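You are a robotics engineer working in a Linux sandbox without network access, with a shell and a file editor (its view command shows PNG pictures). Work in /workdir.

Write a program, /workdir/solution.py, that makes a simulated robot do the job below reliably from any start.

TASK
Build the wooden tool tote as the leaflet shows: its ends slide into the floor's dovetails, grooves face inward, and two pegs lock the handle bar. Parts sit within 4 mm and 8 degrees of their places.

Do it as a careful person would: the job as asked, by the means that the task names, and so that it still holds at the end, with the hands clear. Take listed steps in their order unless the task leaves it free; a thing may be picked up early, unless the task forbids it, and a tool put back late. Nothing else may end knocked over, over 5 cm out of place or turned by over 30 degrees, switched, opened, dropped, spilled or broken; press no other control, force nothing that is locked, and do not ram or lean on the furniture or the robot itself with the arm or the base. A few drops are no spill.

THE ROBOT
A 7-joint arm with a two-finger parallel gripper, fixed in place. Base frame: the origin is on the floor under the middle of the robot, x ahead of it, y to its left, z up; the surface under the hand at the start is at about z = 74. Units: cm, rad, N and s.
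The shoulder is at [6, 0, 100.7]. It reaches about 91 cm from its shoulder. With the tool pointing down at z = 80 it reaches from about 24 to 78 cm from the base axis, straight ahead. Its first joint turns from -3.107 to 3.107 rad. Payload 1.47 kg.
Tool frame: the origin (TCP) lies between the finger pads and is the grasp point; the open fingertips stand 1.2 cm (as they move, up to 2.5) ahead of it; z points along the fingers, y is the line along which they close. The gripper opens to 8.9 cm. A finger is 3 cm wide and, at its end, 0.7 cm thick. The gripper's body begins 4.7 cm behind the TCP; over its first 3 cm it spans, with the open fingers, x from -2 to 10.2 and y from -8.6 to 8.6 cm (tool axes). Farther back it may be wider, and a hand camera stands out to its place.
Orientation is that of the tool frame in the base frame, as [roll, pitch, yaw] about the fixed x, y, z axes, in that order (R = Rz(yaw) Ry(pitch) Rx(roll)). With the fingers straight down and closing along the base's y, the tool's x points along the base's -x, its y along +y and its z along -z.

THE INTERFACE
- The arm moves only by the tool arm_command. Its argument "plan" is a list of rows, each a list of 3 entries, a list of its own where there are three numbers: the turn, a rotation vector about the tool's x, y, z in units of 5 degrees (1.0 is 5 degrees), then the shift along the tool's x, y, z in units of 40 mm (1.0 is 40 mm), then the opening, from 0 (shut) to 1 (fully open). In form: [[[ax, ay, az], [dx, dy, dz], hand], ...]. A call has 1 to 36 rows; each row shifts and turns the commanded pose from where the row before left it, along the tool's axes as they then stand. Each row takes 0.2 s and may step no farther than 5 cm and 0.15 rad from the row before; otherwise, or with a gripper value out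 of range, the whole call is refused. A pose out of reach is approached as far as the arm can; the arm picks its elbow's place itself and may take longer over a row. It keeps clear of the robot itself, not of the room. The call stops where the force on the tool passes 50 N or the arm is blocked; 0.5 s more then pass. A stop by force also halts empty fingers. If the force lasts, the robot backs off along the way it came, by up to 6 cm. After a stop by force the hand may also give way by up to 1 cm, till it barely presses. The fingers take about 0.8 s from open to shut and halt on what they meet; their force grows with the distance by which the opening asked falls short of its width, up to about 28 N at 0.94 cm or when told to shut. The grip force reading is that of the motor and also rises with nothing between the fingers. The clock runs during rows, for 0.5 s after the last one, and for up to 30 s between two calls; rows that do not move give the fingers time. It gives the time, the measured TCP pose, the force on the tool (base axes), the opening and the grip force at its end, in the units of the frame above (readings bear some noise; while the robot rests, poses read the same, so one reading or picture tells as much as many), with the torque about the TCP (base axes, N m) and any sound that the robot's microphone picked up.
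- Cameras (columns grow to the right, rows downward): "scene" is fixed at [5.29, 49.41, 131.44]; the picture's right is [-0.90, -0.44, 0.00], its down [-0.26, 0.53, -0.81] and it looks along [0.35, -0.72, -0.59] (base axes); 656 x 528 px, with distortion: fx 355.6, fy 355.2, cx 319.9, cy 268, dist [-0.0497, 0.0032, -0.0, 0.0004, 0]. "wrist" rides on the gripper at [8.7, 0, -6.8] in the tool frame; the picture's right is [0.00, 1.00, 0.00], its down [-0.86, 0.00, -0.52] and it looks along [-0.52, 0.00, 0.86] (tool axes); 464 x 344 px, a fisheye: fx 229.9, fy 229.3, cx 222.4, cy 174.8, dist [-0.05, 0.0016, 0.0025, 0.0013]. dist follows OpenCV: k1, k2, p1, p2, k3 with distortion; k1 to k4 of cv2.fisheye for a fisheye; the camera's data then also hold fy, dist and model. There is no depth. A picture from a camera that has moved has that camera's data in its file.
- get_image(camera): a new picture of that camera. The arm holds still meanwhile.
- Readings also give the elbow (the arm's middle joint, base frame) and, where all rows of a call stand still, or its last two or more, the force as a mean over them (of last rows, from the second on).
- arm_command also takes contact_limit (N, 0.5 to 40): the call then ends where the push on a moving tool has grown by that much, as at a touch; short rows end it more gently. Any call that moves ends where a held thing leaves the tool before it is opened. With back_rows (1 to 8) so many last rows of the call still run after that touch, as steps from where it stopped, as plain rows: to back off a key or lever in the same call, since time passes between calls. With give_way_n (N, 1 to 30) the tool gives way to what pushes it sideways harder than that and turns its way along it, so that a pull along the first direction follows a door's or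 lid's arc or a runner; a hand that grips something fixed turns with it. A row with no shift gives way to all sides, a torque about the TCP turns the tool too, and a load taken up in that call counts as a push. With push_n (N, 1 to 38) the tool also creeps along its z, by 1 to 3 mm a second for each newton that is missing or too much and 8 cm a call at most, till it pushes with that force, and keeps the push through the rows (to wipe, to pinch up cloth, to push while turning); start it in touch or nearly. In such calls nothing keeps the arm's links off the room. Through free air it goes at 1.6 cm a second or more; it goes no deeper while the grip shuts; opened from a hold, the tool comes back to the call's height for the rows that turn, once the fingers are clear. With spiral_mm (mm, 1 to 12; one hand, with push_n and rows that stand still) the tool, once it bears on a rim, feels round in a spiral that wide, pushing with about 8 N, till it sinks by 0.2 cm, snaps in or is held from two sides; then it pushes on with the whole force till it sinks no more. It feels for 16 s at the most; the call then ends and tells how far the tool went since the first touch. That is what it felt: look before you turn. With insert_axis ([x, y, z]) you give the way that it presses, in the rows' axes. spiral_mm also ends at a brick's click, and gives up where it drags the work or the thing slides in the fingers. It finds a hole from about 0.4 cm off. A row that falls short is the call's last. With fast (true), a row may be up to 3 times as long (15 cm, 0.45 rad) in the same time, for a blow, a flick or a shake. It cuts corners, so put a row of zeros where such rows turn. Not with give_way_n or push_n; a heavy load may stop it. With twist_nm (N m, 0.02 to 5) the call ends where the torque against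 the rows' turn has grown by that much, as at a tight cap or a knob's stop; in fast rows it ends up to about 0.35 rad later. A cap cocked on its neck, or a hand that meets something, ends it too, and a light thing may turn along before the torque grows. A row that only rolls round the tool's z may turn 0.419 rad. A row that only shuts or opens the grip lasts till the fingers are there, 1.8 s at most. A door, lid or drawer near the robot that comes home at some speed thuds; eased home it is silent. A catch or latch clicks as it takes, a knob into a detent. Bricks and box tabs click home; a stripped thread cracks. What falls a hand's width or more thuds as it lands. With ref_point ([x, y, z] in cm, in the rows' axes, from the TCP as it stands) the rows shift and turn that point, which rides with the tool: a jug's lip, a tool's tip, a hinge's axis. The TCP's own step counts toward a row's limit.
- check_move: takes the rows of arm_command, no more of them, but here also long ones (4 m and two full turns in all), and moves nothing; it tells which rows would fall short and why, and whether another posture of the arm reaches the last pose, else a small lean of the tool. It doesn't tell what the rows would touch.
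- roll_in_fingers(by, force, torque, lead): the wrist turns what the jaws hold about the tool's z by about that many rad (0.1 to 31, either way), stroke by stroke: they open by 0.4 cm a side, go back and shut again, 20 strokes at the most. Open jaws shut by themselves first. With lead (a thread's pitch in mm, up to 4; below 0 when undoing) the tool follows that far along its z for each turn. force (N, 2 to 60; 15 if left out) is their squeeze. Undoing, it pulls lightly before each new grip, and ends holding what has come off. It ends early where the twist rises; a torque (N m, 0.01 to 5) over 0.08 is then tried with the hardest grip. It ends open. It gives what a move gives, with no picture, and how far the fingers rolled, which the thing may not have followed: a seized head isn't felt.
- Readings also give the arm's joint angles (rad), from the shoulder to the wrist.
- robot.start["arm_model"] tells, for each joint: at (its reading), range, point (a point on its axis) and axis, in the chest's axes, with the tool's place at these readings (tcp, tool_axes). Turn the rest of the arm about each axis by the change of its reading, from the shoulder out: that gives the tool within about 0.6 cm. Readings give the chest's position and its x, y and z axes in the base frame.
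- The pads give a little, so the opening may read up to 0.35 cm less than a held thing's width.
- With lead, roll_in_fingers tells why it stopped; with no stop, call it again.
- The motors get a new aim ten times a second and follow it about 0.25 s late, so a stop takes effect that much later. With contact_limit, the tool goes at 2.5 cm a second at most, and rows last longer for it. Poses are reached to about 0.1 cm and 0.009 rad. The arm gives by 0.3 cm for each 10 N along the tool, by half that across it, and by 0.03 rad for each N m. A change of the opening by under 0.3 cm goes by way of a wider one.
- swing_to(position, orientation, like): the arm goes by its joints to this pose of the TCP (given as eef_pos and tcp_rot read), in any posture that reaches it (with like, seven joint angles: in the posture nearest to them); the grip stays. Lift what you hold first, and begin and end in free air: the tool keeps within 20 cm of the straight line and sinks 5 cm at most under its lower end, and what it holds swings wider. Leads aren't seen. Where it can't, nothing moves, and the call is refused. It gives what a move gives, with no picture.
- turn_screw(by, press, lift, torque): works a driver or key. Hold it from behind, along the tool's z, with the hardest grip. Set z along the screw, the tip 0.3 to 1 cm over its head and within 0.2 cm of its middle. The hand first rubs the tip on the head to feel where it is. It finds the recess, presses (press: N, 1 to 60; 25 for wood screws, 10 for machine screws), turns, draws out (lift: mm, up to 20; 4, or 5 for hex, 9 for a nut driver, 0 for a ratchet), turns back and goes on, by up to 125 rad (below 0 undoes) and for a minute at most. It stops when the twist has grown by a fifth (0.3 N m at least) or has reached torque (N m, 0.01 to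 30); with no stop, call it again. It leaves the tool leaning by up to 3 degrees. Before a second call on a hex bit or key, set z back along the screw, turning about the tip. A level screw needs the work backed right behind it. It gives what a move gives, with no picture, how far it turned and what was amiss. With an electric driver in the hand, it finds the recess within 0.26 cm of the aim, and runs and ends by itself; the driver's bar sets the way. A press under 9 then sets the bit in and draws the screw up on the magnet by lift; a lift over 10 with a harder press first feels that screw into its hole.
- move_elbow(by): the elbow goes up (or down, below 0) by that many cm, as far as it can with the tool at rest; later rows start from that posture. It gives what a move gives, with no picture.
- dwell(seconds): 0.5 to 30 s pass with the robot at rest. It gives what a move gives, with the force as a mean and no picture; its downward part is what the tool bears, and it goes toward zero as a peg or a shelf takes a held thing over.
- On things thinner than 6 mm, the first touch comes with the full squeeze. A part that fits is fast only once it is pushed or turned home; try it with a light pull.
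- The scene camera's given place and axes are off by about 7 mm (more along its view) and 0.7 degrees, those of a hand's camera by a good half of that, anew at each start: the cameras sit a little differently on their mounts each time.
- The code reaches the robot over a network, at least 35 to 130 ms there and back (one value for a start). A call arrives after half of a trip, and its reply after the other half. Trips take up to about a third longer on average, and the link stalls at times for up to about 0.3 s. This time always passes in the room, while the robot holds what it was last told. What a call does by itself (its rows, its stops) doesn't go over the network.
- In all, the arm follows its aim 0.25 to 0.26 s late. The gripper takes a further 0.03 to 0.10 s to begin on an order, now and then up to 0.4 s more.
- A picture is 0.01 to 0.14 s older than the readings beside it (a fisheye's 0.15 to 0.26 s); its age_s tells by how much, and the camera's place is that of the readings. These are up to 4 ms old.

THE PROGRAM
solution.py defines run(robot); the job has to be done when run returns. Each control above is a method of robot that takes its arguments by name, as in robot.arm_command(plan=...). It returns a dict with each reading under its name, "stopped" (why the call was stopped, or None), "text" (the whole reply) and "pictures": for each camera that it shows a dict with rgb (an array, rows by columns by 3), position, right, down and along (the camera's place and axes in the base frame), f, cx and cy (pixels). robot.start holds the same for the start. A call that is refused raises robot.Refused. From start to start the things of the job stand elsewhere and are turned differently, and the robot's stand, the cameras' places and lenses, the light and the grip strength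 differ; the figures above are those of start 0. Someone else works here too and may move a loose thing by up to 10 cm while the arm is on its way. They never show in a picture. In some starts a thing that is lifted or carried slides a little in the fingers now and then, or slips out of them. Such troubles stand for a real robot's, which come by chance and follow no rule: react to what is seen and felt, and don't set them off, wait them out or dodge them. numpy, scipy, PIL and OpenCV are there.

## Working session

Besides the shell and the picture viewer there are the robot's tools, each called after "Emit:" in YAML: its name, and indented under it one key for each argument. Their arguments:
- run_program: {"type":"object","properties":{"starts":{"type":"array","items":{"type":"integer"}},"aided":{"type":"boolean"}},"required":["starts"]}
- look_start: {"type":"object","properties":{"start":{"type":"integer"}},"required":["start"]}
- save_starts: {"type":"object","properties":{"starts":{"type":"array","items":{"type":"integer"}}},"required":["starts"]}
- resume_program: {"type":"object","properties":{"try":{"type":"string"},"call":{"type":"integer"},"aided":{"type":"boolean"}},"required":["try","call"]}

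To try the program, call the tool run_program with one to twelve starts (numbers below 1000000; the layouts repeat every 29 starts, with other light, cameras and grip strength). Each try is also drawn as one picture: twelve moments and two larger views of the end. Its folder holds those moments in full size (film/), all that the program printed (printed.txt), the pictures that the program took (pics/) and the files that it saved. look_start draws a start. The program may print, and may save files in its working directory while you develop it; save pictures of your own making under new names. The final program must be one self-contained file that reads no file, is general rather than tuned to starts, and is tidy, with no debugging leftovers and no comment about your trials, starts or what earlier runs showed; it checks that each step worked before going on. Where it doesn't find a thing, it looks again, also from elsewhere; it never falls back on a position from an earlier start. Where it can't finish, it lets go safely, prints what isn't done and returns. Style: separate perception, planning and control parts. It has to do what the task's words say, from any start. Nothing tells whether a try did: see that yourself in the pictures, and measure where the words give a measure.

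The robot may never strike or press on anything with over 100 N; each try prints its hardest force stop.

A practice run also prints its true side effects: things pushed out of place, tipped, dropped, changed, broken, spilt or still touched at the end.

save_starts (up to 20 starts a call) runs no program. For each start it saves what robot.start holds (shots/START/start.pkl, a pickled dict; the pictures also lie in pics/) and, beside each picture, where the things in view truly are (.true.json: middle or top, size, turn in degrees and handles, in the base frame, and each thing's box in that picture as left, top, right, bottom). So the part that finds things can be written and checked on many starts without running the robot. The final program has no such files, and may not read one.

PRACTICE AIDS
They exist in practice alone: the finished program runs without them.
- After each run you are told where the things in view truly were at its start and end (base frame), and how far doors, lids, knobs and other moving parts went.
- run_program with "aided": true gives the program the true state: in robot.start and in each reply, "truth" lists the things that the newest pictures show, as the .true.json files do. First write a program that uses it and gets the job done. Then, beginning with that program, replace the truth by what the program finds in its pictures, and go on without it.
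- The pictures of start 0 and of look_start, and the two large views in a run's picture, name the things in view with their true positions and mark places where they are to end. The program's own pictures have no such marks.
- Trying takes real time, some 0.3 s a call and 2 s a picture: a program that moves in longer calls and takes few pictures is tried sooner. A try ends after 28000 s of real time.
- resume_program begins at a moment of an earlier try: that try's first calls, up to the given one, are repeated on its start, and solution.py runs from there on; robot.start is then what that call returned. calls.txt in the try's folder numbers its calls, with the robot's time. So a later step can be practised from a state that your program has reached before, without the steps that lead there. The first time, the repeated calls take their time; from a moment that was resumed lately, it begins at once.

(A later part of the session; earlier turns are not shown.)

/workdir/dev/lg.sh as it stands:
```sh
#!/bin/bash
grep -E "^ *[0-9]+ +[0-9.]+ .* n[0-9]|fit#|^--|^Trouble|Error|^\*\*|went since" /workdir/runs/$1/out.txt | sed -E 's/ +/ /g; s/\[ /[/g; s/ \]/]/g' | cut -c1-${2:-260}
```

Emit:
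run_program:
  starts: [4,16,19,20]

```text
start 4: the program ran to its end; ended at 474 s after 220 calls; force stops 0; side effects: none; picture: runs/019_start4/film.png
truly, at the start (base frame, cm): tote end middle [15.9, 58.3, 82.4], turned -45.0 degrees; tote side middle [45.3, 21.2, 78.8], turned -45.0 degrees; oak peg middle [56.9, 35.7, 78.1], turned -45.0 degrees; tote end middle [11.1, 63.1, 82.4], turned 135.0 degrees; tote side middle [49.6, 25.6, 78.8], turned 135.0 degrees; oak peg middle [61.2, 31.5, 78.1], turned -45.0 degrees; tote divider middle [6.4, 67.9, 78.0], turned -45.0 degrees; tote divider middle [25.1, 71.1, 78.0], turned -45.0 degrees; tote divider middle [19.8, 76.4, 78.0], turned -45.0 degrees; oak handle bar middle [43.3, 57.5, 77.4], turned -45.0 degrees; tote floor middle [35.0, 49.1, 76.1], turned -45.0 degrees; tote board middle [35.0, 49.1, 75.8], turned -45.0 degrees
truly, at the end (base frame, cm): tote end middle [43.1, 41.0, 83.4], turned -45.0 degrees; tote side middle [31.0, 45.2, 79.1], turned -45.0 degrees; oak peg middle [44.0, 40.1, 88.2], turned -45.0 degrees; tote end middle [26.9, 57.4, 83.4], turned 135.0 degrees; tote side middle [39.0, 53.2, 79.1], turned 135.0 degrees; oak peg middle [25.9, 58.4, 88.2], turned -46.0 degrees; tote divider middle [31.1, 53.2, 79.8], turned -45.0 degrees; tote divider middle [38.9, 45.4, 79.8], turned -45.0 degrees; tote divider middle [35.0, 49.3, 79.8], turned -45.0 degrees; oak handle bar middle [34.9, 49.2, 87.9], turned -45.0 degrees; tote floor middle [35.0, 49.2, 76.1], turned -45.0 degrees; tote board middle [35.0, 49.1, 75.8], turned -45.0 degrees; tote leaflet middle [57.7, 65.9, 87.3], turned -42.0 degrees
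The tote is built.

start 16: the program ran to its end; ended at 513 s after 220 calls; force stops 0; side effects: none; picture: runs/019_start16/film.png
truly, at the start (base frame, cm): tote end middle [37.5, 25.0, 82.4], turned -90.0 degrees; tote side middle [32.0, -22.0, 78.8], turned -90.0 degrees; oak peg middle [50.5, -20.0, 78.1], turned -90.0 degrees; tote end middle [37.5, 31.8, 82.4], turned 90.0 degrees; tote side middle [38.2, -22.0, 78.8], turned 90.0 degrees; oak peg middle [50.5, -26.0, 78.1], turned -90.0 degrees; tote divider middle [37.5, 38.5, 78.0], turned -90.0 degrees; tote divider middle [53.0, 27.5, 78.0], turned -90.0 degrees; tote divider middle [53.0, 35.0, 78.0], turned -90.0 degrees; oak handle bar middle [59.3, -5.6, 76.2], turned 90.0 degrees; tote floor middle [44.5, 5.0, 76.1], turned -90.0 degrees; tote board middle [44.5, 5.0, 75.8], turned -90.0 degrees
truly, at the end (base frame, cm): tote end middle [44.6, -6.4, 83.4], turned -90.0 degrees; tote side middle [38.9, 5.1, 79.1], turned -90.0 degrees; oak peg middle [44.5, -7.8, 88.2], turned -90.0 degrees; tote end middle [44.6, 16.6, 83.4], turned 90.0 degrees; tote side middle [50.3, 5.1, 79.1], turned 90.0 degrees; oak peg middle [44.6, 18.0, 88.2], turned -89.0 degrees; tote divider middle [44.7, 10.6, 79.8], turned -90.0 degrees; tote divider middle [44.7, -0.4, 79.8], turned -90.0 degrees; tote divider middle [44.7, 5.1, 79.8], turned -90.0 degrees; oak handle bar middle [44.6, 5.1, 87.9], turned 90.0 degrees; tote floor middle [44.5, 5.1, 76.1], turned -90.0 degrees; tote board middle [44.5, 5.0, 75.8], turned -90.0 degrees; tote leaflet middle [72.8, 4.0, 87.3], turned -93.0 degrees
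** search#21 handle bar True mid [10.619 14.817  1.012] up [-0.001 -0.011 -1.   ] head 0 s0.96 b383  21s
The tote is built.

start 19: the program ran to its end; ended at 555 s after 247 calls; force stops 0; side effects: none; picture: runs/019_start19/film.png
truly, at the start (base frame, cm): tote end middle [19.4, 47.7, 82.4], turned -45.0 degrees; tote side middle [48.8, 10.6, 78.8], turned -45.0 degrees; oak peg middle [60.5, 25.1, 78.1], turned -45.0 degrees; tote end middle [14.6, 52.5, 82.4], turned 135.0 degrees; tote side middle [53.2, 15.0, 78.8], turned 135.0 degrees; oak peg middle [64.7, 20.9, 78.1], turned -45.0 degrees; tote divider middle [9.9, 57.3, 78.0], turned -45.0 degrees; tote divider middle [28.6, 60.5, 78.0], turned -45.0 degrees; tote divider middle [23.3, 65.8, 78.0], turned -45.0 degrees; oak handle bar middle [61.2, 36.6, 76.2], turned -46.0 degrees; tote floor middle [38.5, 38.5, 76.1], turned -45.0 degrees; tote board middle [38.5, 38.5, 75.8], turned -45.0 degrees; tote leaflet middle [61.6, 59.1, 87.3], turned -45.0 degrees
truly, at the end (base frame, cm): tote end middle [46.9, 30.6, 83.4], turned -45.0 degrees; tote side middle [34.7, 34.7, 79.1], turned -45.0 degrees; oak peg middle [47.8, 29.7, 88.2], turned -45.0 degrees; tote end middle [30.6, 46.9, 83.4], turned 135.0 degrees; tote side middle [42.7, 42.7, 79.1], turned 135.0 degrees; oak peg middle [29.6, 47.9, 88.2], turned -45.0 degrees; tote divider middle [34.9, 42.7, 79.8], turned -45.0 degrees; tote divider middle [42.7, 34.9, 79.8], turned -45.0 degrees; tote divider middle [38.8, 38.8, 79.8], turned -45.0 degrees; oak handle bar middle [38.7, 38.9, 87.9], turned -45.0 degrees; tote floor middle [38.6, 38.6, 76.1], turned -45.0 degrees; tote board middle [38.5, 38.5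, 75.8], turned -45.0 degrees; tote leaflet middle [61.6, 59.1, 87.3], turned -45.0 degrees
** search#21 handle bar True mid [17.417 14.721  0.983] up [-0.004  0.002  1.   ] head -1 s0.96 b255  21s
Trouble with the handle bar: it does not go into the window.
The tote is built.

start 20: the program ran to its end; ended at 680 s after 318 calls; force stops 0; side effects: none; picture: runs/019_start20/film.png
truly, at the start (base frame, cm): tote end middle [26.5, 47.7, 82.4], turned -45.0 degrees; tote side middle [55.9, 10.6, 78.8], turned -45.0 degrees; oak peg middle [67.5, 25.1, 78.1], turned -45.0 degrees; tote end middle [21.7, 52.5, 82.4], turned 135.0 degrees; tote side middle [60.2, 15.0, 78.8], turned 135.0 degrees; oak peg middle [71.8, 20.9, 78.1], turned -45.0 degrees; tote divider middle [17.0, 57.3, 78.0], turned -45.0 degrees; tote divider middle [35.7, 60.5, 78.0], turned -45.0 degrees; tote divider middle [30.4, 65.8, 78.0], turned -45.0 degrees; oak handle bar middle [36.1, 30.3, 76.2], turned -34.0 degrees; tote floor middle [45.6, 38.5, 76.1], turned -45.0 degrees; tote board middle [45.6, 38.5, 75.8], turned -45.0 degrees
truly, at the end (base frame, cm): tote end middle [53.7, 30.3, 83.4], turned -45.0 degrees; tote side middle [41.5, 34.5, 79.1], turned -45.0 degrees; oak peg middle [54.5, 29.3, 88.2], turned -45.0 degrees; tote end middle [37.4, 46.7, 83.4], turned 135.0 degrees; tote side middle [49.5, 42.5, 79.1], turned 135.0 degrees; oak peg middle [36.5, 47.5, 88.2], turned -45.0 degrees; tote divider middle [41.7, 42.5, 79.8], turned -45.0 degrees; tote divider middle [49.5, 34.7, 79.8], turned -45.0 degrees; tote divider middle [45.6, 38.6, 79.8], turned -45.0 degrees; oak handle bar middle [45.5, 38.4, 87.9], turned -45.0 degrees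; tote floor middle [45.6, 38.6, 76.1], turned -45.0 degrees; tote board middle [45.6, 38.5, 75.8], turned -45.0 degrees; tote leaflet middle [66.5, 62.3, 87.3], turned -39.0 degrees
** search#21 handle bar True mid [  0.642 -12.318   1.   ] up [0. 0. 1.] head -169 s0.89 b540  23s
Trouble with the second side: it does not go in.
Trouble with the handle bar: it is not where it should be.
** search#158 handle bar True mid [ 9.481 -0.034 12.433] up [0.219 0.01  0.976] head -0 s0.97 b297  11s
The tote is built.
```

```bash
cd /workdir && dev/lg.sh 019_start19 200 | sed -n '/choose handle bar/,/choose first peg/p' | head -90
```

```text
** choose handle bar exact None checks 0 1.5s
** choose handle bar stow None checks 0 0.8s
** choose handle bar stow None checks 0 0.0s
** choose handle bar exact w2.0 (20.4 14.7 2.9 f-1 t0,0) -> (14.5 -0.0 14.8 f-0 t-0,-0) checks 1 0.6s
132 316.1 hover<pick n22 at [20.48 14.46 5.81] e[0.06 -0.23 -0.08 | -3 -1 5] F [0.2 -0.6 -0.4] M [0.02 0.02 -0.01] w 3.28 
 fit#98 inspect kit[-0.02 -0.06 -0.00 | 0 0 0] handle bar [17.45 2.91 -1.22 | 2 4 -12] s0.98 b144 floor s0.90 fit s0.86
134 319.1 pick<advance n11 at [20.39 14.84 2.93] e[-0.04 0.15 0.04 | -3 -1 -2] F [-0.1 -0.5 -0.3] M [0.03 0. -0.01] w 3.28 co=5 
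135 320.4 set_opening<grip n1 at [20.4 14.82 2.93] e[-0.04 0.13 0.04 | -3 -1 -2] F [-0.6 -1.1 0.4] M [-0.04 0.01 -0.02] w 1.99 
136 322.6 carry<advance n7 at [20.5 14.88 5.41] e[0.07 0.19 0.02 | -3 -1 -2] F [0.6 -0.1 -0.7] M [-0.03 -0.03 -0.01] w 1.99 co=8 
137 328.4 carry<advance n26 at [32.16 0.03 14.85] e[-0.02 0.22 0.04 | -1 4 -5] F [1. -0.7 -1.1] M [-0.01 -0.05 -0.02] w 1.99 
138 330.5 enter_window<fit_bar n8 at [31.17 -0.11 14.91] e[0.03 0.06 0.09 | -1 4 -6] F [-0.4 -0.5 -0.5] M [0.02 -0.04 0.01] w 1.99 co=6 
 fit#101 check_hold kit[0.06 0.03 -0.02 | 0 0 -0] grip[0.05 0.00 0.04 | -0 -1 -0] first end [0.04 -0.06 0.02 | -0 -4 -3] s0.94 b48 second end [-0.01 0.12 0.01 | -3 -1 -5] s0.93 b37 handle bar [28.14 -
** leans [np.float64(-0.01), np.float64(0.03)]
141 333.8 feel_to<enter_window n9 at [30.22 -0.21 14.77] e[-0.05 0.00 -0.04 | -1 4 -3] F [0.3 -0.4 -0.9] M [-0. 0. -0.01] w 1.99 co=4 
142 341.5 wiggle<enter_window n36 at [29.28 -0.2 14.83] e[-0.08 0.01 0.01 | 1 2 2] F [-0.1 -0.2 -1.1] M [-0.02 -0.06 -0.] w 1.99 co=6 
 fit#105 check_hold kit[-0.04 0.01 -0.01 | 0 0 0] grip[0.05 0.00 0.05 | 0 -2 -0] first end [0.07 -0.02 0.02 | -1 -5 -3] s0.92 b43 second end [0.00 0.12 0.01 | -3 -1 -4] s0.93 b36 handle bar [26.36 -0.
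** leans [np.float64(0.0), np.float64(0.02)]
145 348.5 fit_bar<join n28 at [15.41 -0.1 14.84] e[-0.05 -0.10 0.03 | 1 2 -1] F [0.8 -0.7 -0.3] M [0.02 -0.04 -0.] w 1.99 co=6 
146 353.9 wiggle<fit_bar n24 at [14.46 -0.07 14.82] e[0.00 -0.07 0.01 | 1 2 -1] F [-0.1 0.7 -0.6] M [0.03 -0.04 0.02] w 1.99 co=6 
 fit#109 check_hold kit[-0.00 0.00 0.01 | 0 0 -0] grip[0.06 0.00 0.05 | 0 -1 -0] first end [0.04 0.02 0.02 | -1 -3 -3] s0.95 b119 second end [0.01 0.13 0.01 | -3 -2 -4] s0.93 b37 handle bar [11.52 -0.
** leans [np.float64(-0.0), np.float64(0.01)]
149 355.8 feel_to<ease_home n3 at [14.41 0.02 14.7] e[-0.03 -0.02 -0.04 | 1 2 -2] F [-0.1 0.2 -0.2] M [0.01 0.01 -0.02] w 1.99 co=8 
150 357.9 let_go<join n6 at [14.5 -0.01 17.66] e[0.06 -0.05 -0.08 | 1 2 -2] F [0.1 0.6 0.3] M [-0.01 -0.04 0.01] w 3.32 
 fit#113 inspect kit[0.03 0.02 -0.02 | 0 0 0] handle bar [11.47 0.03 0.01 | 0 4 -9] s0.95 b165 floor s0.92 fit s0.92
** choose handle bar exact entered w2.0 (3.5 0.1 14.1 f180 t-0,-0) -> (-8.0 0.2 14.2 f180 t0,-0) checks 1 0.3s
154 365.5 hover<pick n30 at [3.49 0.12 18.] e[0.02 -0.00 -0.06 | 0 -4 -3] F [0.3 -1.1 0.5] M [0.01 0.01 0.01] w 3.32 
 fit#115 inspect kit[-0.07 -0.05 -0.01 | -0 -0 -1] handle bar [11.40 0.05 0.01 | 0 4 -9] s0.85 b72 floor s0.96 fit s0.84
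156 369.1 pick<advance n13 at [3.39 0.15 14.01] e[-0.02 0.01 -0.05 | 0 -4 -3] F [-1.4 1. 0.4] M [-0.03 -0. 0.] w 3.32 co=5 
157 370.2 set_opening<grip n1 at [3.38 0.16 14.01] e[-0.02 0.02 -0.05 | 0 -4 -3] F [0.9 -0.4 0.3] M [0.01 0.04 0.] w 2.01 
158 374.6 enter_window<fit_bar n19 at [-2.93 0.22 14.03] e[-0.10 0.09 -0.09 | -0 6 1] F [-0.3 -0. 0.4] M [0.02 0.05 -0.04] w 2.01 co=6 
 fit#118 check_hold kit[0.01 0.01 -0.01 | 0 -0 1] grip[-0.06 -0.01 -0.04 | 0 3 -0] first end [0.07 0.05 0.01 | -1 -4 -3] s0.89 b34 second end [0.01 0.14 -0.00 | -1 -2 -5] s0.88 b66 handle bar [5.11 0.
** leans [np.float64(0.02), np.float64(0.02)]
161 377.8 feel_to<enter_window n9 at [-3.82 0.19 14.04] e[-0.06 0.06 -0.09 | -2 -5 -1] F [0.1 -1. 0.3] M [-0. 0.06 0.01] w 2.01 co=4 
162 382.3 wiggle<enter_window n36 at [-4.41 0.33 14.04] e[0.25 0.19 -0.09 | -2 4 4] F [0.6 -2.7 3.3] M [-0.05 0.28 0.07] w 2.01 co=6 stopped in row 20: TOUCH 
163 385.1 enter_window<fit_bar n11 at [-2.95 0.16 14.09] e[-0.09 0.03 -0.04 | -2 -3 1] F [-0.4 -0.5 0.3] M [0.01 0.05 0.02] w 2.01 co=6 
 fit#122 check_hold kit[0.02 0.01 -0.01 | -0 -0 1] grip[-0.07 -0.00 -0.03 | 0 3 0] first end [0.08 0.08 0.01 | -2 -5 -3] s0.91 b36 second end [-0.02 0.17 -0.01 | -0 -2 -4] s0.87 b57 handle bar [5.08 0
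** leans [np.float64(0.01), np.float64(0.06)]
166 388.4 feel_to<enter_window n9 at [-3.7 0.18 14.12] e[0.04 -0.02 -0.01 | 1 -4 -3] F [0.4 0.6 -0.3] M [-0.02 0.06 0.01] w 2.01 co=4 
167 392.7 wiggle<enter_window n36 at [-4.22 0.31 14.05] e[0.43 0.11 -0.08 | -2 2 -1] F [0.2 -2.6 2.4] M [0.01 -0.01 -0.01] w 2.01 co=6 stopped in row 19: TOUCH 
168 395.3 enter_window<fit_bar n10 at [-2.84 0.42 13.97] e[0.00 0.22 -0.16 | -4 -6 -5] F [-0. -0.3 -0.5] M [-0.01 -0.13 -0.11] w 2.01 co=6 
 fit#126 check_hold kit[0.11 0.04 -0.02 | -0 -0 -0] grip[-0.07 0.00 -0.03 | 0 3 1] first end [0.08 0.11 0.01 | -2 78 -3] s0.90 b35 second end [-0.01 0.21 -0.02 | 1 -3 -3] s0.81 b41 handle bar [5.12 0.
** leans [np.float64(1.1), np.float64(0.05)]
171 398.5 feel_to<enter_window n9 at [-3.81 0.32 14.07] e[-0.05 0.11 -0.07 | -2 3 -1] F [0.1 -0.8 -0.7] M [0.03 0.07 -0.02] w 2.01 co=4 
172 402.6 wiggle<enter_window n36 at [-4.27 0.17 14.07] e[0.39 -0.04 -0.07 | 4 3 4] F [0.4 0.1 -0.2] M [0.01 0.14 0.02] w 2.01 co=6 stopped in row 18: TOUCH 
173 408.4 join<advance n26 at [3.31 0.19 14.08] e[-0.02 0.03 0.05 | 2 1 4] F [-0.4 -0.3 -0.3] M [-0.01 0.05 0.] w 2.01 co=12 
174 410.7 let_go<join n7 at [3.36 0.12 17.98] e[0.03 -0.02 -0.05 | 2 1 4] F [-0.1 -0.1 0.] M [0.01 0.01 -0.01] w 3.26 
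Trouble with the handle bar: it does not go into the window.
176 413.4 hover<look_from n10 at [22.59 -1.8 22.98] e[0.22 0.06 -0.02 | 1 -2 3] F [0.6 -0.5 -0.5] M [-0.01 0.01 -0.03] w 3.26 
179 416.3 hover<look_from n11 at [11.24 -6.87 23.11] e[-0.14 -0.01 0.11 | 0 2 -4] F [0.4 0.3 -0.] M [-0.04 0.05 -0.02] w 3.26 
182 419.3 hover<look_from n11 at [0.27 -1.88 23.13] e[-0.10 -0.02 0.13 | -1 -4 1] F [-0.1 -1. -1.1] M [-0.02 0.01 0.01] w 3.26 
 fit#131 take_stock kit[-0.15 -0.04 0.05 | -0 -0 -1] floor s0.83 fit s0.90 LOW first end 0.42 -170
** choose handle bar exact entered w2.0 (3.6 0.2 14.1 f180 t-0,-0) -> (-8.0 0.2 14.2 f180 t0,-0) checks 1 0.3s
185 427.1 hover<pick n29 at [3.55 0.17 18.06] e[-0.05 -0.07 -0.04 | 2 8 -5] F [-0.1 0.3 -0.1] M [-0.01 0.01 0.] w 3.26 
 fit#133 inspect kit[0.03 0.01 -0.01 | -0 -0 -0] handle bar [11.44 0.16 0.05 | 3 5 -7] s0.81 b60 floor s0.88 fit s0.76 LOW first end 0.56 -10 LOW first divider 0.54 -14
187 430.5 pick<advance n13 at [3.37 0.28 14.12] e[-0.06 0.05 0.02 | -0 -4 -4] F [0.2 -0.5 -0.1] M [0. -0. 0.02] w 3.26 co=5 
188 431.5 set_opening<grip n1 at [3.37 0.28 14.13] e[-0.06 0.05 0.03 | -0 -4 -4] F [-1. 0.6 0.8] M [-0.04 0.01 -0.03] w 1.99 
189 435.9 enter_window<fit_bar n19 at [-2.84 0.24 14.2] e[0.03 0.02 0.01 | 2 5 -0] F [-0.3 -0.7 -0.3] M [0.01 0.09 0.03] w 1.99 co=6 
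 fit#136 check_hold kit[0.04 -0.01 -0.00 | 0 -0 1] grip[-0.11 0.01 0.04 | 0 3 1] first end [0.08 0.14 0.02 | -3 -4 -2] s0.93 b38 second end [0.01 0.24 -0.03 | 1 -2 -3] s0.89 b69 handle bar [5.25 0.22 
** leans [np.float64(0.03), np.float64(0.02)]
192 439.1 feel_to<enter_window n10 at [-3.73 0.23 14.18] e[0.09 0.02 -0.02 | 2 2 -3] F [0.8 0.1 0.8] M [-0.01 0.04 0.02] w 1.99 co=4 
193 446.9 wiggle<enter_window n36 at [-4.58 0.33 14.17] e[0.15 0.12 -0.03 | -1 -1 1] F [0.5 -0.6 -0.] M [0.01 0.07 -0.06] w 1.99 co=6 
 fit#140 check_hold kit[-0.06 0.01 -0.01 | 0 -0 -0] grip[-0.08 0.00 0.05 | 0 3 2] first end [0.11 0.16 0.02 | -3 -8 -2] s0.90 b36 second end [0.01 0.24 -0.03 | 1 -3 -2] s0.96 b119 handle bar [3.58 0.2
** leans [np.float64(0.0), np.float64(0.02)]
196 455.6 wiggle<fit_bar n36 at [-6.69 0.16 14.21] e[-0.15 -0.06 -0.05 | 1 -1 2] F [0.1 -0.5 -1.5] M [-0.01 0.11 0.] w 1.99 co=6 
197 463.4 wiggle<fit_bar n36 at [-8.41 0.2 14.21] e[-0.31 -0.02 -0.00 | 1 -1 2] F [-1. 0.3 -0.5] M [-0.03 0.07 0.03] w 1.99 co=6 
 fit#144 check_hold kit[0.00 -0.02 0.03 | 0 0 0] grip[-0.10 -0.00 0.05 | 0 2 1] first end [0.12 0.17 0.02 | -3 -9 -2] s0.90 b37 second end [-0.02 0.22 -0.02 | 1 2 -1] s0.86 b104 handle bar [-0.30 0.20
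** leans [np.float64(0.0), np.float64(-0.01)]
200 465.8 feel_to<ease_home n5 at [-8.13 0.29 14.14] e[-0.02 0.06 0.00 | 1 -2 1] F [-0.2 0.5 -0.7] M [0. 0.11 0.] w 1.99 co=8 
201 468.0 let_go<join n7 at [-8.11 0.23 18.21] e[0.00 -0.00 0.07 | 1 -1 1] F [0.1 -0.4 -0.] M [0.02 -0.01 0.02] w 3.32 
 fit#148 inspect kit[0.04 0.01 -0.02 | -0 -0 0] handle bar [0.00 0.27 0.00 | -0 -4 -0] s0.88 b110 floor s0.82 fit s0.93
** choose first peg exact w1.2 (25.0 6.0 6.5 f90 t0,-0) -> (12.8 0.3 18.2 f90 t-0,0) checks 1 0.2s
```

```bash
cd /workdir && dev/lg.sh 019_start20 200 | sed -n '/choose second side/,/choose first divider/p' | head -70
```

```text
** choose second side exact w1.0 (29.0 -12.5 6.7 f0 t-0,0) -> (2.0 -5.4 7.1 f-0 t-0,0) checks 1 0.2s
 85 201.1 hover<pick n20 at [28.85 -12.36 11.66] e[-0.16 0.14 -0.05 | -3 -0 4] F [0.1 0.4 0.4] M [-0.02 0.02 0.03] w 2.34 
 fit#66 inspect kit[0.02 0.02 -0.00 | 0 0 0] second side [0.01 -0.03 -0.00 | -0 0 -1] s0.93 b101 floor s0.87 fit s0.90 LOW handle bar 0.49 -15
 87 204.9 pick<advance n15 at [28.89 -12.43 6.77] e[-0.12 0.08 0.07 | -4 2 5] F [0.3 -0.1 0.9] M [-0.02 0.01 0.] w 2.34 co=5 
 88 206.1 set_opening<grip n1 at [28.89 -12.45 6.79] e[-0.12 0.07 0.09 | -4 -0 5] F [-0.6 0.1 -0.4] M [-0.04 0.03 0.02] w 1.00 
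 89 208.8 carry<advance n10 at [29.02 -12.46 10.21] e[0.00 0.05 0.01 | -4 -0 5] F [-0.4 0.4 -0.6] M [-0. 0. -0.01] w 1.00 co=8 
 90 215.4 carry<advance n30 at [1.92 -5.47 15.14] e[0.01 -0.04 0.05 | 2 3 2] F [-0.5 0.1 -1.9] M [-0.01 -0.04 -0.] w 1.00 
 fit#69 check_hold kit[-0.02 -0.03 -0.01 | 0 0 -0] grip[0.11 0.00 0.09 | -0 -0 2] second side [0.02 0.15 8.06 | 2 3 3] s0.90 b91 floor s0.89 fit s0.93
 93 217.1 fit_from_above<join n3 at [1.89 -5.35 15.03] e[-0.04 0.06 0.04 | 2 3 -0] F [-0. 0. -0.3] M [0.01 -0.01 -0.] w 1.00 co=4 
 94 221.9 slide<fit_from_above n21 at [2. -5.37 12.33] e[0.07 0.04 -0.01 | 2 3 -0] F [0.1 -0.8 -0.3] M [-0.01 -0.04 -0.01] w 1.00 co=4.0 
 fit#73 check_hold kit[0.00 0.02 0.00 | 0 0 -0] grip[0.11 0.00 0.08 | -0 -0 3] second side [0.07 0.19 5.24 | 2 3 2] s0.90 b83 floor s0.93 fit s0.93
 97 223.4 fit_from_above<join n2 at [1.91 -5.37 12.3] e[-0.03 0.04 0.06 | -5 -1 1] F [0.4 0.5 -1.6] M [-0.01 -0.02 -0.] w 1.00 co=4 
 98 228.9 slide<fit_from_above n30 at [1.95 -5.44 8.49] e[0.02 -0.03 1.30 | -8 -2 -3] F [0.3 -1.3 -0.2] M [-0.04 0.01 -0.05] w 1.00 co=4.0 stopped in row 24: TOUCH 
 99 230.3 feel_to<slide n4 at [2.02 -5.33 8.96] e[0.08 0.07 0.12 | -2 -2 1] F [-0.6 -1.1 -1.1] M [0. 0. -0.02] w 1.00 co=10 
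100 231.6 slide<fit_from_above n9 at [2.03 -5.34 8.6] e[0.09 0.06 1.41 | -2 -2 -1] F [-0.6 -1.3 0.2] M [-0.04 -0. -0.02] w 1.00 co=6.0 stopped in row 4: TOUCH 
101 232.8 feel_to<slide n3 at [2. -5.43 8.9] e[0.07 -0.03 0.05 | -2 -2 -1] F [0.8 0.6 -0.3] M [0.01 -0.04 -0.] w 1.00 co=10 
102 234.1 slide<fit_from_above n9 at [2.02 -5.45 8.45] e[0.09 -0.05 1.26 | -4 -2 -2] F [-0.1 -0.3 -1.6] M [-0.04 0.04 -0.02] w 1.00 co=8.0 stopped in row 4: TOUCH 
103 235.5 feel_to<slide n4 at [1.97 -5.39 8.95] e[0.03 0.01 0.15 | -1 -2 -1] F [0.1 -0.5 -0.8] M [0.02 0.01 -0.03] w 1.00 co=10 
104 237.0 slide<fit_from_above n9 at [1.97 -5.44 8.43] e[0.04 -0.04 1.24 | -5 -1 -2] F [-0.3 0.1 -1.] M [-0.04 -0.04 -0.04] w 1.00 co=10.0 stopped in row 5: TOUCH 
105 238.2 feel_to<slide n3 at [1.95 -5.41 8.79] e[0.02 -0.01 0.11 | -1 -2 -1] F [-0.4 -0.1 -1.4] M [0. -0.01 0.01] w 1.00 co=10 
106 243.4 join<advance n23 at [1.96 -5.33 15.16] e[0.03 0.10 0.07 | -3 -2 0] F [-0.9 -0.5 -0.7] M [0.01 -0.04 -0.02] w 1.00 co=12 
Trouble with the second side: it does not go in.
107 245.4 carry<put_away n6 at [1.95 -5.37 16.68] e[0.02 0.06 0.09 | -1 -2 0] F [-0. 0.4 -0.7] M [-0.05 -0.02 0.01] w 1.00 co=8 
108 250.9 carry<put_away n25 at [28.86 -6.3 10.1] e[-0.02 -0.01 0.21 | -3 -2 -0] F [-0.3 -0.3 -0.6] M [0. -0.03 -0.] w 1.00 
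109 256.1 slide<put_away n23 at [28.97 -6.31 7.02] e[0.08 -0.01 0.13 | -3 -2 -0] F [-0.4 -0.3 -1.3] M [0. -0.01 0.03] w 1.00 co=4.0 
110 258.5 let_go<put_away n8 at [28.91 -6.28 12.04] e[0.03 -0.00 0.15 | -3 -2 -0] F [-0. 0.3 0.4] M [0.01 -0.04 0.02] w 2.33 
112 265.4 hover<look_from n31 at [36.91 -8.35 23.05] e[-0.09 -0.03 0.05 | -1 -1 -2] F [-0.1 0.9 -0.6] M [-0. 0.03 0.] w 2.33 
115 268.3 hover<look_from n11 at [25.97 -13.3 23.05] e[-0.03 0.02 0.05 | 3 1 -1] F [0.6 -0.4 -0.5] M [0. -0.03 0.03] w 2.33 
118 271.3 hover<look_from n11 at [15.02 -8.43 22.98] e[0.02 -0.11 -0.02 | 2 -3 3] F [-0.5 -1.1 0.3] M [0.04 -0.01 0.04] w 2.33 
 fit#78 take_stock kit[-0.05 -0.04 0.00 | -0 -0 1] floor s0.92 fit s0.93
** choose second side exact w1.0 (29.1 -6.3 6.9 f0 t-0,-0) -> (2.0 -5.4 7.1 f0 t-0,0) checks 1 0.3s
121 275.3 hover<pick n11 at [29.07 -6.2 11.99] e[-0.01 0.07 0.05 | -3 -2 2] F [0.7 0. 0.] M [0.02 -0.01 0.04] w 2.33 
 fit#80 inspect kit[0.08 0.06 0.01 | 0 -0 -2] second side [0.25 6.16 0.22 | -3 -2 1] s0.93 b102 floor s0.80 fit s0.88 LOW handle bar 0.53 -12
123 279.2 pick<advance n15 at [29.25 -6.32 6.91] e[0.02 -0.02 -0.02 | -3 -2 3] F [-0.1 0.4 0.5] M [-0.01 -0.02 0.01] w 2.33 co=5 
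124 280.4 set_opening<grip n1 at [29.24 -6.31 6.91] e[0.01 -0.00 -0.02 | -2 -2 3] F [0.6 0.8 -0.7] M [0.03 0. 0.] w 1.00 
125 282.9 carry<advance n9 at [29.2 -6.41 10.14] e[-0.03 -0.10 -0.04 | -2 -2 3] F [0. 0. -0.3] M [0.01 -0.02 0.02] w 1.00 co=8 
126 290.1 carry<advance n33 at [2. -5.4 14.96] e[-0.06 -0.02 -0.02 | 0 -2 0] F [0.3 -0.4 0.5] M [0.02 -0.02 0.03] w 1.00 
 fit#83 check_hold kit[-0.02 -0.05 -0.01 | -0 -0 1] grip[-0.01 0.01 -0.01 | -0 -2 1] second side [-0.01 0.22 7.98 | 1 -1 3] s0.71 b19 floor s0.88 fit s0.93
129 291.8 fit_from_above<join n3 at [2.14 -5.38 15.01] e[-0.02 -0.02 -0.04 | -0 3 -1] F [0.4 0.2 -0.7] M [0. 0. -0.02] w 1.00 co=4 
130 296.8 slide<fit_from_above n22 at [2.16 -5.4 12.34] e[-0.00 -0.03 -0.06 | -0 1 -1] F [0. 0. -0.5] M [-0.01 0.01 -0.01] w 1.00 co=4.0 
 fit#87 check_hold kit[0.02 -0.02 -0.01 | 0 -0 0] grip[-0.13 0.01 0.16 | -0 -5 2] second side [-0.02 0.19 5.19 | 1 2 3] s0.93 b90 floor s0.96 fit s0.93
133 298.4 fit_from_above<join n2 at [2.2 -5.29 12.28] e[0.02 0.07 -0.03 | -0 3 -1] F [0.4 -0.2 -1.4] M [-0.04 -0.01 -0.] w 1.00 co=4 
134 302.8 slide<fit_from_above n29 at [2.27 -5.34 9.74] e[0.08 0.03 2.48 | -0 3 -1] F [-0.4 -0.7 -0.5] M [0. -0.03 0.02] w 1.00 co=4.0 stopped in row 19: TOUCH 
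135 304.2 feel_to<slide n4 at [2.24 -5.35 10.06] e[0.05 0.01 -0.04 | -0 1 -1] F [0.6 0.4 -0.1] M [0.02 -0.04 -0.] w 1.00 co=10 
136 306.3 slide<fit_from_above n13 at [2.17 -5.43 8.6] e[-0.01 -0.06 1.34 | -1 1 -1] F [0.7 -0.6 -0.8] M [-0.05 -0.06 -0.03] w 1.00 co=6.0 stopped in row 8: TOUCH 
137 307.7 feel_to<slide n4 at [2.22 -5.38 9.06] e[0.04 -0.02 0.11 | -0 1 -1] F [0.1 0.4 -1.] M [0.01 -0.03 -0.04] w 1.00 co=10 
138 309.1 slide<fit_from_above n9 at [2.22 -5.38 8.65] e[0.04 -0.01 1.39 | -1 1 -1] F [-0.1 0.3 -0.5] M [0. -0.07 -0.] w 1.00 co=8.0 stopped in row 4: TOUCH 
139 310.2 feel_to<slide n3 at [2.14 -5.45 8.96] e[-0.05 -0.09 0.06 | -0 1 -1] F [-0.3 0. -0.7] M [0.03 0. -0.01] w 1.00 co=10 
140 312.6 slide<fit_from_above n9 at [2.21 -5.42 7.28] e[0.02 -0.06 0.02 | -3 2 -2] F [0.3 -1.7 -0.] M [-0.13 -0.03 -0.01] w 1.00 co=10.0 
141 315.0 let_go<join n8 at [2.1 -5.42 12.28] e[-0.09 -0.07 0.02 | -3 2 -2] F [-0.4 -0.6 -0.] M [0. -0.03 -0.04] w 2.29 
 fit#91 inspect kit[-0.02 0.01 -0.00 | -0 0 -0] second side [-0.00 0.15 -0.00 | 1 1 -0] s0.95 b121 floor s0.93 fit s0.93
** choose first divider exact w0.8 (-22.5 5.4 5.7 f90 t0,-30) -> (5.5 -2.9 7.6 f90 t0,-30) checks 1 0.8s
```

```bash
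cd /workdir && dev/lg.sh 019_start20 220 | sed -n '/choose first end/,/choose first side/p' | grep -v "hover<\|set_opening" | head -70
```

```text
** choose first end exact w1.2 (-20.0 -7.0 11.6 f90 t0,0) -> (11.5 -0.0 12.6 f90 t0,-0) checks 1 0.3s
 fit#31 inspect kit[-0.04 0.00 -0.01 | -0 -0 -0] first end [0.01 -0.02 -0.00 | -0 0 1] s0.90 b57 floor s0.97 fit s0.93
 33 89.9 pick<advance n19 at [-19.99 -7.14 11.53] e[-0.01 -0.11 -0.08 | 3 1 3] F [0.8 -0.5 0.1] M [-0.02 0.02 0.01] w 2.51 co=5 
 35 93.8 carry<advance n10 at [-20.17 -7.07 15.34] e[-0.19 -0.05 -0.02 | 3 1 3] F [-0.1 0.1 -0.4] M [0.03 0. 0.02] w 1.24 co=8 
 36 99.3 carry<advance n25 at [11.37 -10.77 13.85] e[-0.13 0.03 -0.07 | -7 -1 3] F [0.2 0.2 -0.7] M [-0.02 0.01 0.] w 1.24 
 fit#34 check_hold kit[-0.03 0.04 -0.02 | -0 0 1] grip[0.10 0.01 -0.06 | -1 -3 0] first end [-0.08 -10.79 1.42 | -7 -2 4] s0.91 b96 floor s0.98 fit s0.92
 39 102.4 fit_end<join n9 at [11.41 -10.91 12.63] e[-0.09 0.00 0.10 | -1 4 2] F [0.1 0.2 -0.8] M [0.01 -0.01 0.03] w 1.24 co=4 
 40 110.1 slide<fit_end n36 at [11.45 -2.77 12.48] e[-0.05 0.14 -0.05 | -1 4 2] F [-0.9 0.4 -2.1] M [0.02 0.02 -0.04] w 1.24 co=5 
 41 112.9 slide<fit_end n11 at [11.44 -0.52 12.6] e[-0.06 -0.00 0.06 | -1 -0 -0] F [0.1 -0.7 -2.5] M [-0.04 -0.08 -0.] w 1.24 co=5 
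 fit#37 fit_end kit[0.05 -0.02 0.04 | -0 -0 -1] grip[0.08 0.01 -0.02 | -1 -4 0] first end [-0.08 -0.43 0.06 | -1 0 3] s0.87 b68 floor s0.96 fit s0.93
 43 115.5 feel_to<ease_home n9 at [11.49 -0.02 12.57] e[0.02 0.05 -0.00 | 1 5 2] F [-0.7 0.1 -1.] M [-0.01 0.06 -0.01] w 1.24 co=8 
 44 116.5 ease_home<fit_end n2 at [11.5 -0.04 12.56] e[0.04 0.10 -0.01 | 1 5 2] F [-0.7 0.3 -1.3] M [0.04 0.1 -0.06] w 1.24 co=8 
 45 119.1 let_go<join n9 at [11.53 -0.06 19.53] e[0.02 0.07 -0.04 | 1 5 2] F [-0.7 -0.6 0.] M [-0.03 -0. 0.02] w 2.57 
 fit#40 inspect kit[-0.03 0.02 -0.04 | 0 0 1] first end [0.00 0.10 -0.00 | 2 1 1] s0.94 b102 floor s0.97 fit s0.93
** choose second end exact w1.2 (-26.7 -7.0 11.6 f91 t0,0) -> (-11.5 0.0 12.6 f90 t0,-0) checks 1 0.2s
 fit#42 inspect kit[0.04 -0.03 -0.00 | 0 0 1] second end [0.03 -0.04 0.00 | -0 0 2] s0.93 b67 floor s0.96 fit s0.95
 51 128.6 pick<advance n19 at [-26.62 -7. 11.65] e[0.17 0.01 0.03 | -1 1 -1] F [0.6 1. 0.2] M [0.01 0.01 0.01] w 2.57 co=5 
 53 133.0 carry<advance n11 at [-26.77 -6.98 15.8] e[0.02 0.03 0.18 | -1 1 -1] F [0.1 -0.4 -0.8] M [-0. -0.03 0.01] w 1.21 co=8 
 54 137.1 carry<advance n18 at [-11.47 -10.71 14.11] e[0.04 -0.03 0.08 | -0 1 1] F [0.4 0.1 -1.4] M [0.05 -0.04 -0.03] w 1.21 
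 fit#45 check_hold kit[-0.05 0.02 -0.01 | 0 -0 0] grip[-0.01 0.02 0.05 | 3 1 -1] second end [0.09 -10.76 1.56 | 0 3 3] s0.97 b99 floor s0.96 fit s0.97
 57 140.1 fit_end<join n9 at [-11.44 -10.67 12.73] e[0.11 0.07 0.09 | 3 -3 2] F [0.4 -0.1 -0.9] M [-0.04 -0.04 -0.02] w 1.21 co=4 
 58 147.8 slide<fit_end n36 at [-11.46 -2.91 12.67] e[0.09 0.08 0.03 | 3 -5 2] F [-0.2 -0.8 -0.2] M [-0.01 0. 0.] w 1.21 co=5 
 59 150.8 slide<fit_end n12 at [-11.47 -0.42 12.74] e[0.08 -0.05 0.09 | 4 -2 2] F [-0.8 0.4 -1.] M [0.04 0.06 0.02] w 1.21 co=5 
 fit#48 fit_end kit[0.03 -0.02 0.02 | -0 0 -0] grip[-0.01 0.02 0.07 | 4 -0 -1] second end [0.03 -0.40 0.13 | 3 -1 4] s0.97 b98 floor s0.96 fit s0.96
 61 153.4 feel_to<ease_home n9 at [-11.45 0.09 12.64] e[0.07 0.05 -0.02 | 0 1 2] F [-0.7 -0.6 -2.6] M [-0.02 0.15 0.01] w 1.21 co=8 
 62 154.4 ease_home<fit_end n2 at [-11.47 0.09 12.67] e[0.04 0.10 0.01 | 2 1 2] F [-0.9 -0.1 -2.1] M [-0.01 0.09 -0.02] w 1.21 co=8 
 63 157.0 let_go<join n9 at [-11.5 0.03 19.75] e[0.03 0.04 0.09 | 2 1 2] F [0.1 0.1 0.3] M [0. -0.01 0.01] w 2.46 
 fit#51 inspect kit[-0.02 0.01 -0.01 | -0 -0 0] second end [0.02 0.10 -0.00 | 1 1 2] s0.92 b60 floor s0.94 fit s0.95
** choose first side exact w1.0 (29.0 -6.3 6.7 f0 t-0,0) -> (2.0 5.7 7.1 f0 t0,-0) checks 1 0.8s
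** choose first end exact entered w1.2 (11.6 0.2 12.5 f90 t0,0) -> (11.5 0.0 12.6 f90 t-0,0) checks 1 0.1s
 fit#120 inspect kit[0.01 -0.03 -0.04 | 0 -0 1] first end [0.03 0.15 0.02 | -0 1 3] s0.88 b51 floor s0.83 fit s0.88
189 423.8 pick<advance n19 at [11.55 0.2 12.53] e[0.02 0.03 -0.00 | 1 -1 -5] F [1.3 0.6 -0.3] M [-0. -0.04 0.01] w 2.47 co=5 
 fit#123 check_hold kit[0.02 -0.01 -0.01 | -0 -0 -1] grip[-0.03 0.00 0.01 | -1 -1 0] first end [0.03 0.16 0.02 | -1 0 1] s0.92 b98 floor s0.93 fit s0.87
193 426.6 fit_end<join n2 at [11.49 0.22 12.53] e[-0.00 -0.00 -0.06 | -0 -3 -1] F [2.2 1.1 2.7] M [-0.06 -0.06 -0.04] w 1.19 co=4 
194 428.0 feel_to<ease_home n4 at [11.49 0.18 12.55] e[-0.01 0.12 -0.04 | -0 -0 -1] F [0.6 1.8 3.4] M [-0.03 -0.01 -0.01] w 1.19 co=8 
195 429.1 ease_home<fit_end n3 at [11.44 -0.01 12.54] e[-0.06 0.05 -0.05 | -0 -0 -1] F [-0.1 1.5 2.9] M [-0.01 0.01 -0.03] w 1.19 co=8 
196 431.7 let_go<join n9 at [11.41 -0.1 19.51] e[-0.08 -0.04 -0.08 | -0 2 -1] F [-0.1 -0.4 -0.5] M [0.01 0.01 0.01] w 2.44 
 fit#127 inspect kit[0.00 0.00 -0.01 | 0 -0 0] first end [0.00 -0.02 -0.00 | 0 1 2] s0.90 b81 floor s0.94 fit s0.91
** choose second end exact entered w1.2 (-11.5 0.2 12.5 f90 t0,0) -> (-11.5 -0.0 12.6 f90 t-0,-0) checks 1 0.1s
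 fit#129 inspect kit[-0.05 -0.00 0.01 | 0 0 -1] second end [-0.03 0.15 0.01 | -1 5 -1] s0.87 b48 floor s0.79 fit s0.94
202 440.0 pick<advance n19 at [-11.45 0.16 12.46] e[0.01 -0.04 -0.07 | -3 5 4] F [0.2 -0.2 0.4] M [0.01 -0.02 -0.02] w 2.44 co=5 
 fit#132 check_hold kit[0.01 -0.01 0.00 | -0 -0 -0] grip[0.04 0.00 -0.04 | -2 3 1] second end [-0.03 0.16 0.01 | -1 7 4] s0.88 b67 floor s0.89 fit s0.94
206 443.5 fit_end<join n2 at [-11.5 0.14 12.56] e[0.01 -0.02 0.01 | 3 -1 2] F [-1.5 -0.2 0.2] M [-0.04 0.06 0.03] w 1.19 co=4 
207 444.9 feel_to<ease_home n4 at [-11.49 -0.01 12.61] e[0.02 -0.02 0.06 | 3 -1 2] F [-0.7 -0.4 -0.9] M [-0. 0. -0.04] w 1.19 co=8 
208 448.2 let_go<join n9 at [-11.62 -0.02 19.6] e[-0.11 -0.03 0.05 | 3 -1 2] F [1. 0.3 -0.5] M [0. -0.03 -0.01] w 2.59 
 fit#136 inspect kit[-0.02 0.02 -0.01 | 0 -0 1] second end [0.02 0.08 -0.00 | 2 1 -1] s0.88 b49 floor s0.83 fit s0.93
** choose handle bar exact w2.0 (2.6 11.8 4.1 f-0 t-0,-0) -> (14.5 -0.0 14.8 f-0 t0,-0) checks 1 1.0s
 fit#138 inspect kit[0.02 0.00 0.04 | 0 0 -0] handle bar [-0.07 0.05 -0.00 | -0 -0 -2] s0.87 b96 floor s0.92 fit s0.88
214 457.4 pick<advance n11 at [2.97 11.78 4.03] e[0.04 -0.04 -0.09 | 1 -1 -0] F [-0.1 0.4 0.5] M [0.01 -0.02 -0.] w 3.25 co=5 
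216 461.0 carry<advance n5 at [3.01 11.79 5.23] e[0.08 -0.03 -0.14 | -3 3 -0] F [0.1 0.4 -1.3] M [-0.03 -0.03 0.02] w 2.00 co=8 
217 468.7 carry<advance n36 at [32.3 -0.11 14.65] e[0.05 -0.01 -0.12 | -3 5 2] F [0.1 0.3 -0.7] M [0.01 -0.02 0.01] w 2.00 
218 469.5 carry<advance n1 at [32.3 -0.11 14.63] e[0.05 -0.01 -0.08 | -3 5 2] F [0.4 0.2 -1.2] M [-0.04 -0.05 0.] w 2.00 
219 471.6 enter_window<fit_bar n8 at [31.28 -0.12 14.52] e[0.01 0.08 -0.18 | -3 5 4] F [0.3 -0.6 -0.5] M [0.01 -0.03 -0.] w 2.00 co=6 
 fit#141 check_hold kit[0.05 0.01 -0.01 | 0 0 1] grip[-0.06 0.00 -0.06 | -0 -2 1] first end [0.02 -0.06 0.01 | 1 -3 2] s0.96 b51 second end [0.04 0.07 -0.00 | 2 1 -1] s0.95 b40 handle bar [28.17 -0.16 -0.01 | -3 6 -1] s0
** leans [np.float64(-0.01), np.float64(-0.05)]
222 474.7 feel_to<enter_window n9 at [30.31 -0.26 14.76] e[-0.04 -0.10 0.05 | -1 2 -6] F [0.1 0.8 -0.8] M [0.01 -0.06 0.03] w 2.00 co=4 
223 482.4 wiggle<enter_window n36 at [29.47 -0.17 14.71] e[0.02 -0.02 0.00 | -1 -2 -6] F [0.1 -0.7 0.1] M [0.01 -0.04 0.02] w 2.00 co=6 
 fit#145 check_hold kit[-0.01 -0.01 -0.01 | 0 0 0] grip[-0.06 0.00 -0.06 | -0 -2 1] first end [0.04 -0.06 0.01 | 1 -2 1] s0.94 b48 second end [0.04 0.07 -0.00 | 2 1 -0] s0.95 b41 handle bar [26.43 -0.14 0.15 | -0 -2 -10]
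** leans [np.float64(0.02), np.float64(-0.05)]
226 489.3 fit_bar<join n28 at [15.52 -0.12 14.68] e[-0.04 -0.05 -0.03 | 1 -3 -0] F [-0. 0.4 -1.6] M [-0.03 0. -0.01] w 2.00 co=6 
227 494.7 wiggle<fit_bar n24 at [14.54 -0.09 14.67] e[-0.01 -0.03 -0.04 | -1 -2 -0] F [-0.9 0.1 -0.3] M [-0.01 -0.05 -0.01] w 2.00 co=6 
 fit#149 check_hold kit[-0.00 0.01 -0.02 | 0 0 -0] grip[-0.06 0.00 -0.06 | -0 -2 2] first end [0.03 -0.07 0.01 | 0 0 1] s0.91 b95 second end [0.05 0.06 -0.00 | 2 0 -0] s0.95 b41 handle bar [11.50 -0.10 0.12 | -0 -2 -3] s
** leans [np.float64(0.03), np.float64(-0.05)]
230 496.4 feel_to<ease_home n2 at [14.52 -0.07 14.63] e[-0.02 -0.00 -0.00 | 1 -2 -0] F [0.5 -0.6 -0.] M [-0. 0.01 -0.01] w 2.00 co=8 
231 498.6 let_go<join n7 at [14.48 -0.03 18.64] e[-0.07 0.04 0.01 | 1 -2 -0] F [-0.2 -1.1 0.1] M [-0. 0.06 -0.01] w 3.33 
 fit#153 inspect kit[-0.01 0.00 0.01 | -0 -0 -0] handle bar [11.35 0.04 -0.00 | 1 -1 -3] s0.32 b-164 floor s0.89 fit s0.94 LOW handle bar 0.32 -164
Trouble with the handle bar: it is not where it should be.
 fit#157 take_stock kit[-0.06 0.00 -0.00 | 0 -0 0] floor s0.85 fit s0.85
** search#158 handle bar True mid [9.481 -0.034 12.433] up [0.219 0.01 0.976] head -0 s0.97 b297 11s
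** choose handle bar exact entered w2.0 (1.4 -0.0 12.0 f180 t-1,13) -> (-8.0 0.0 14.2 f180 t-0,0) checks 1 0.3s
```

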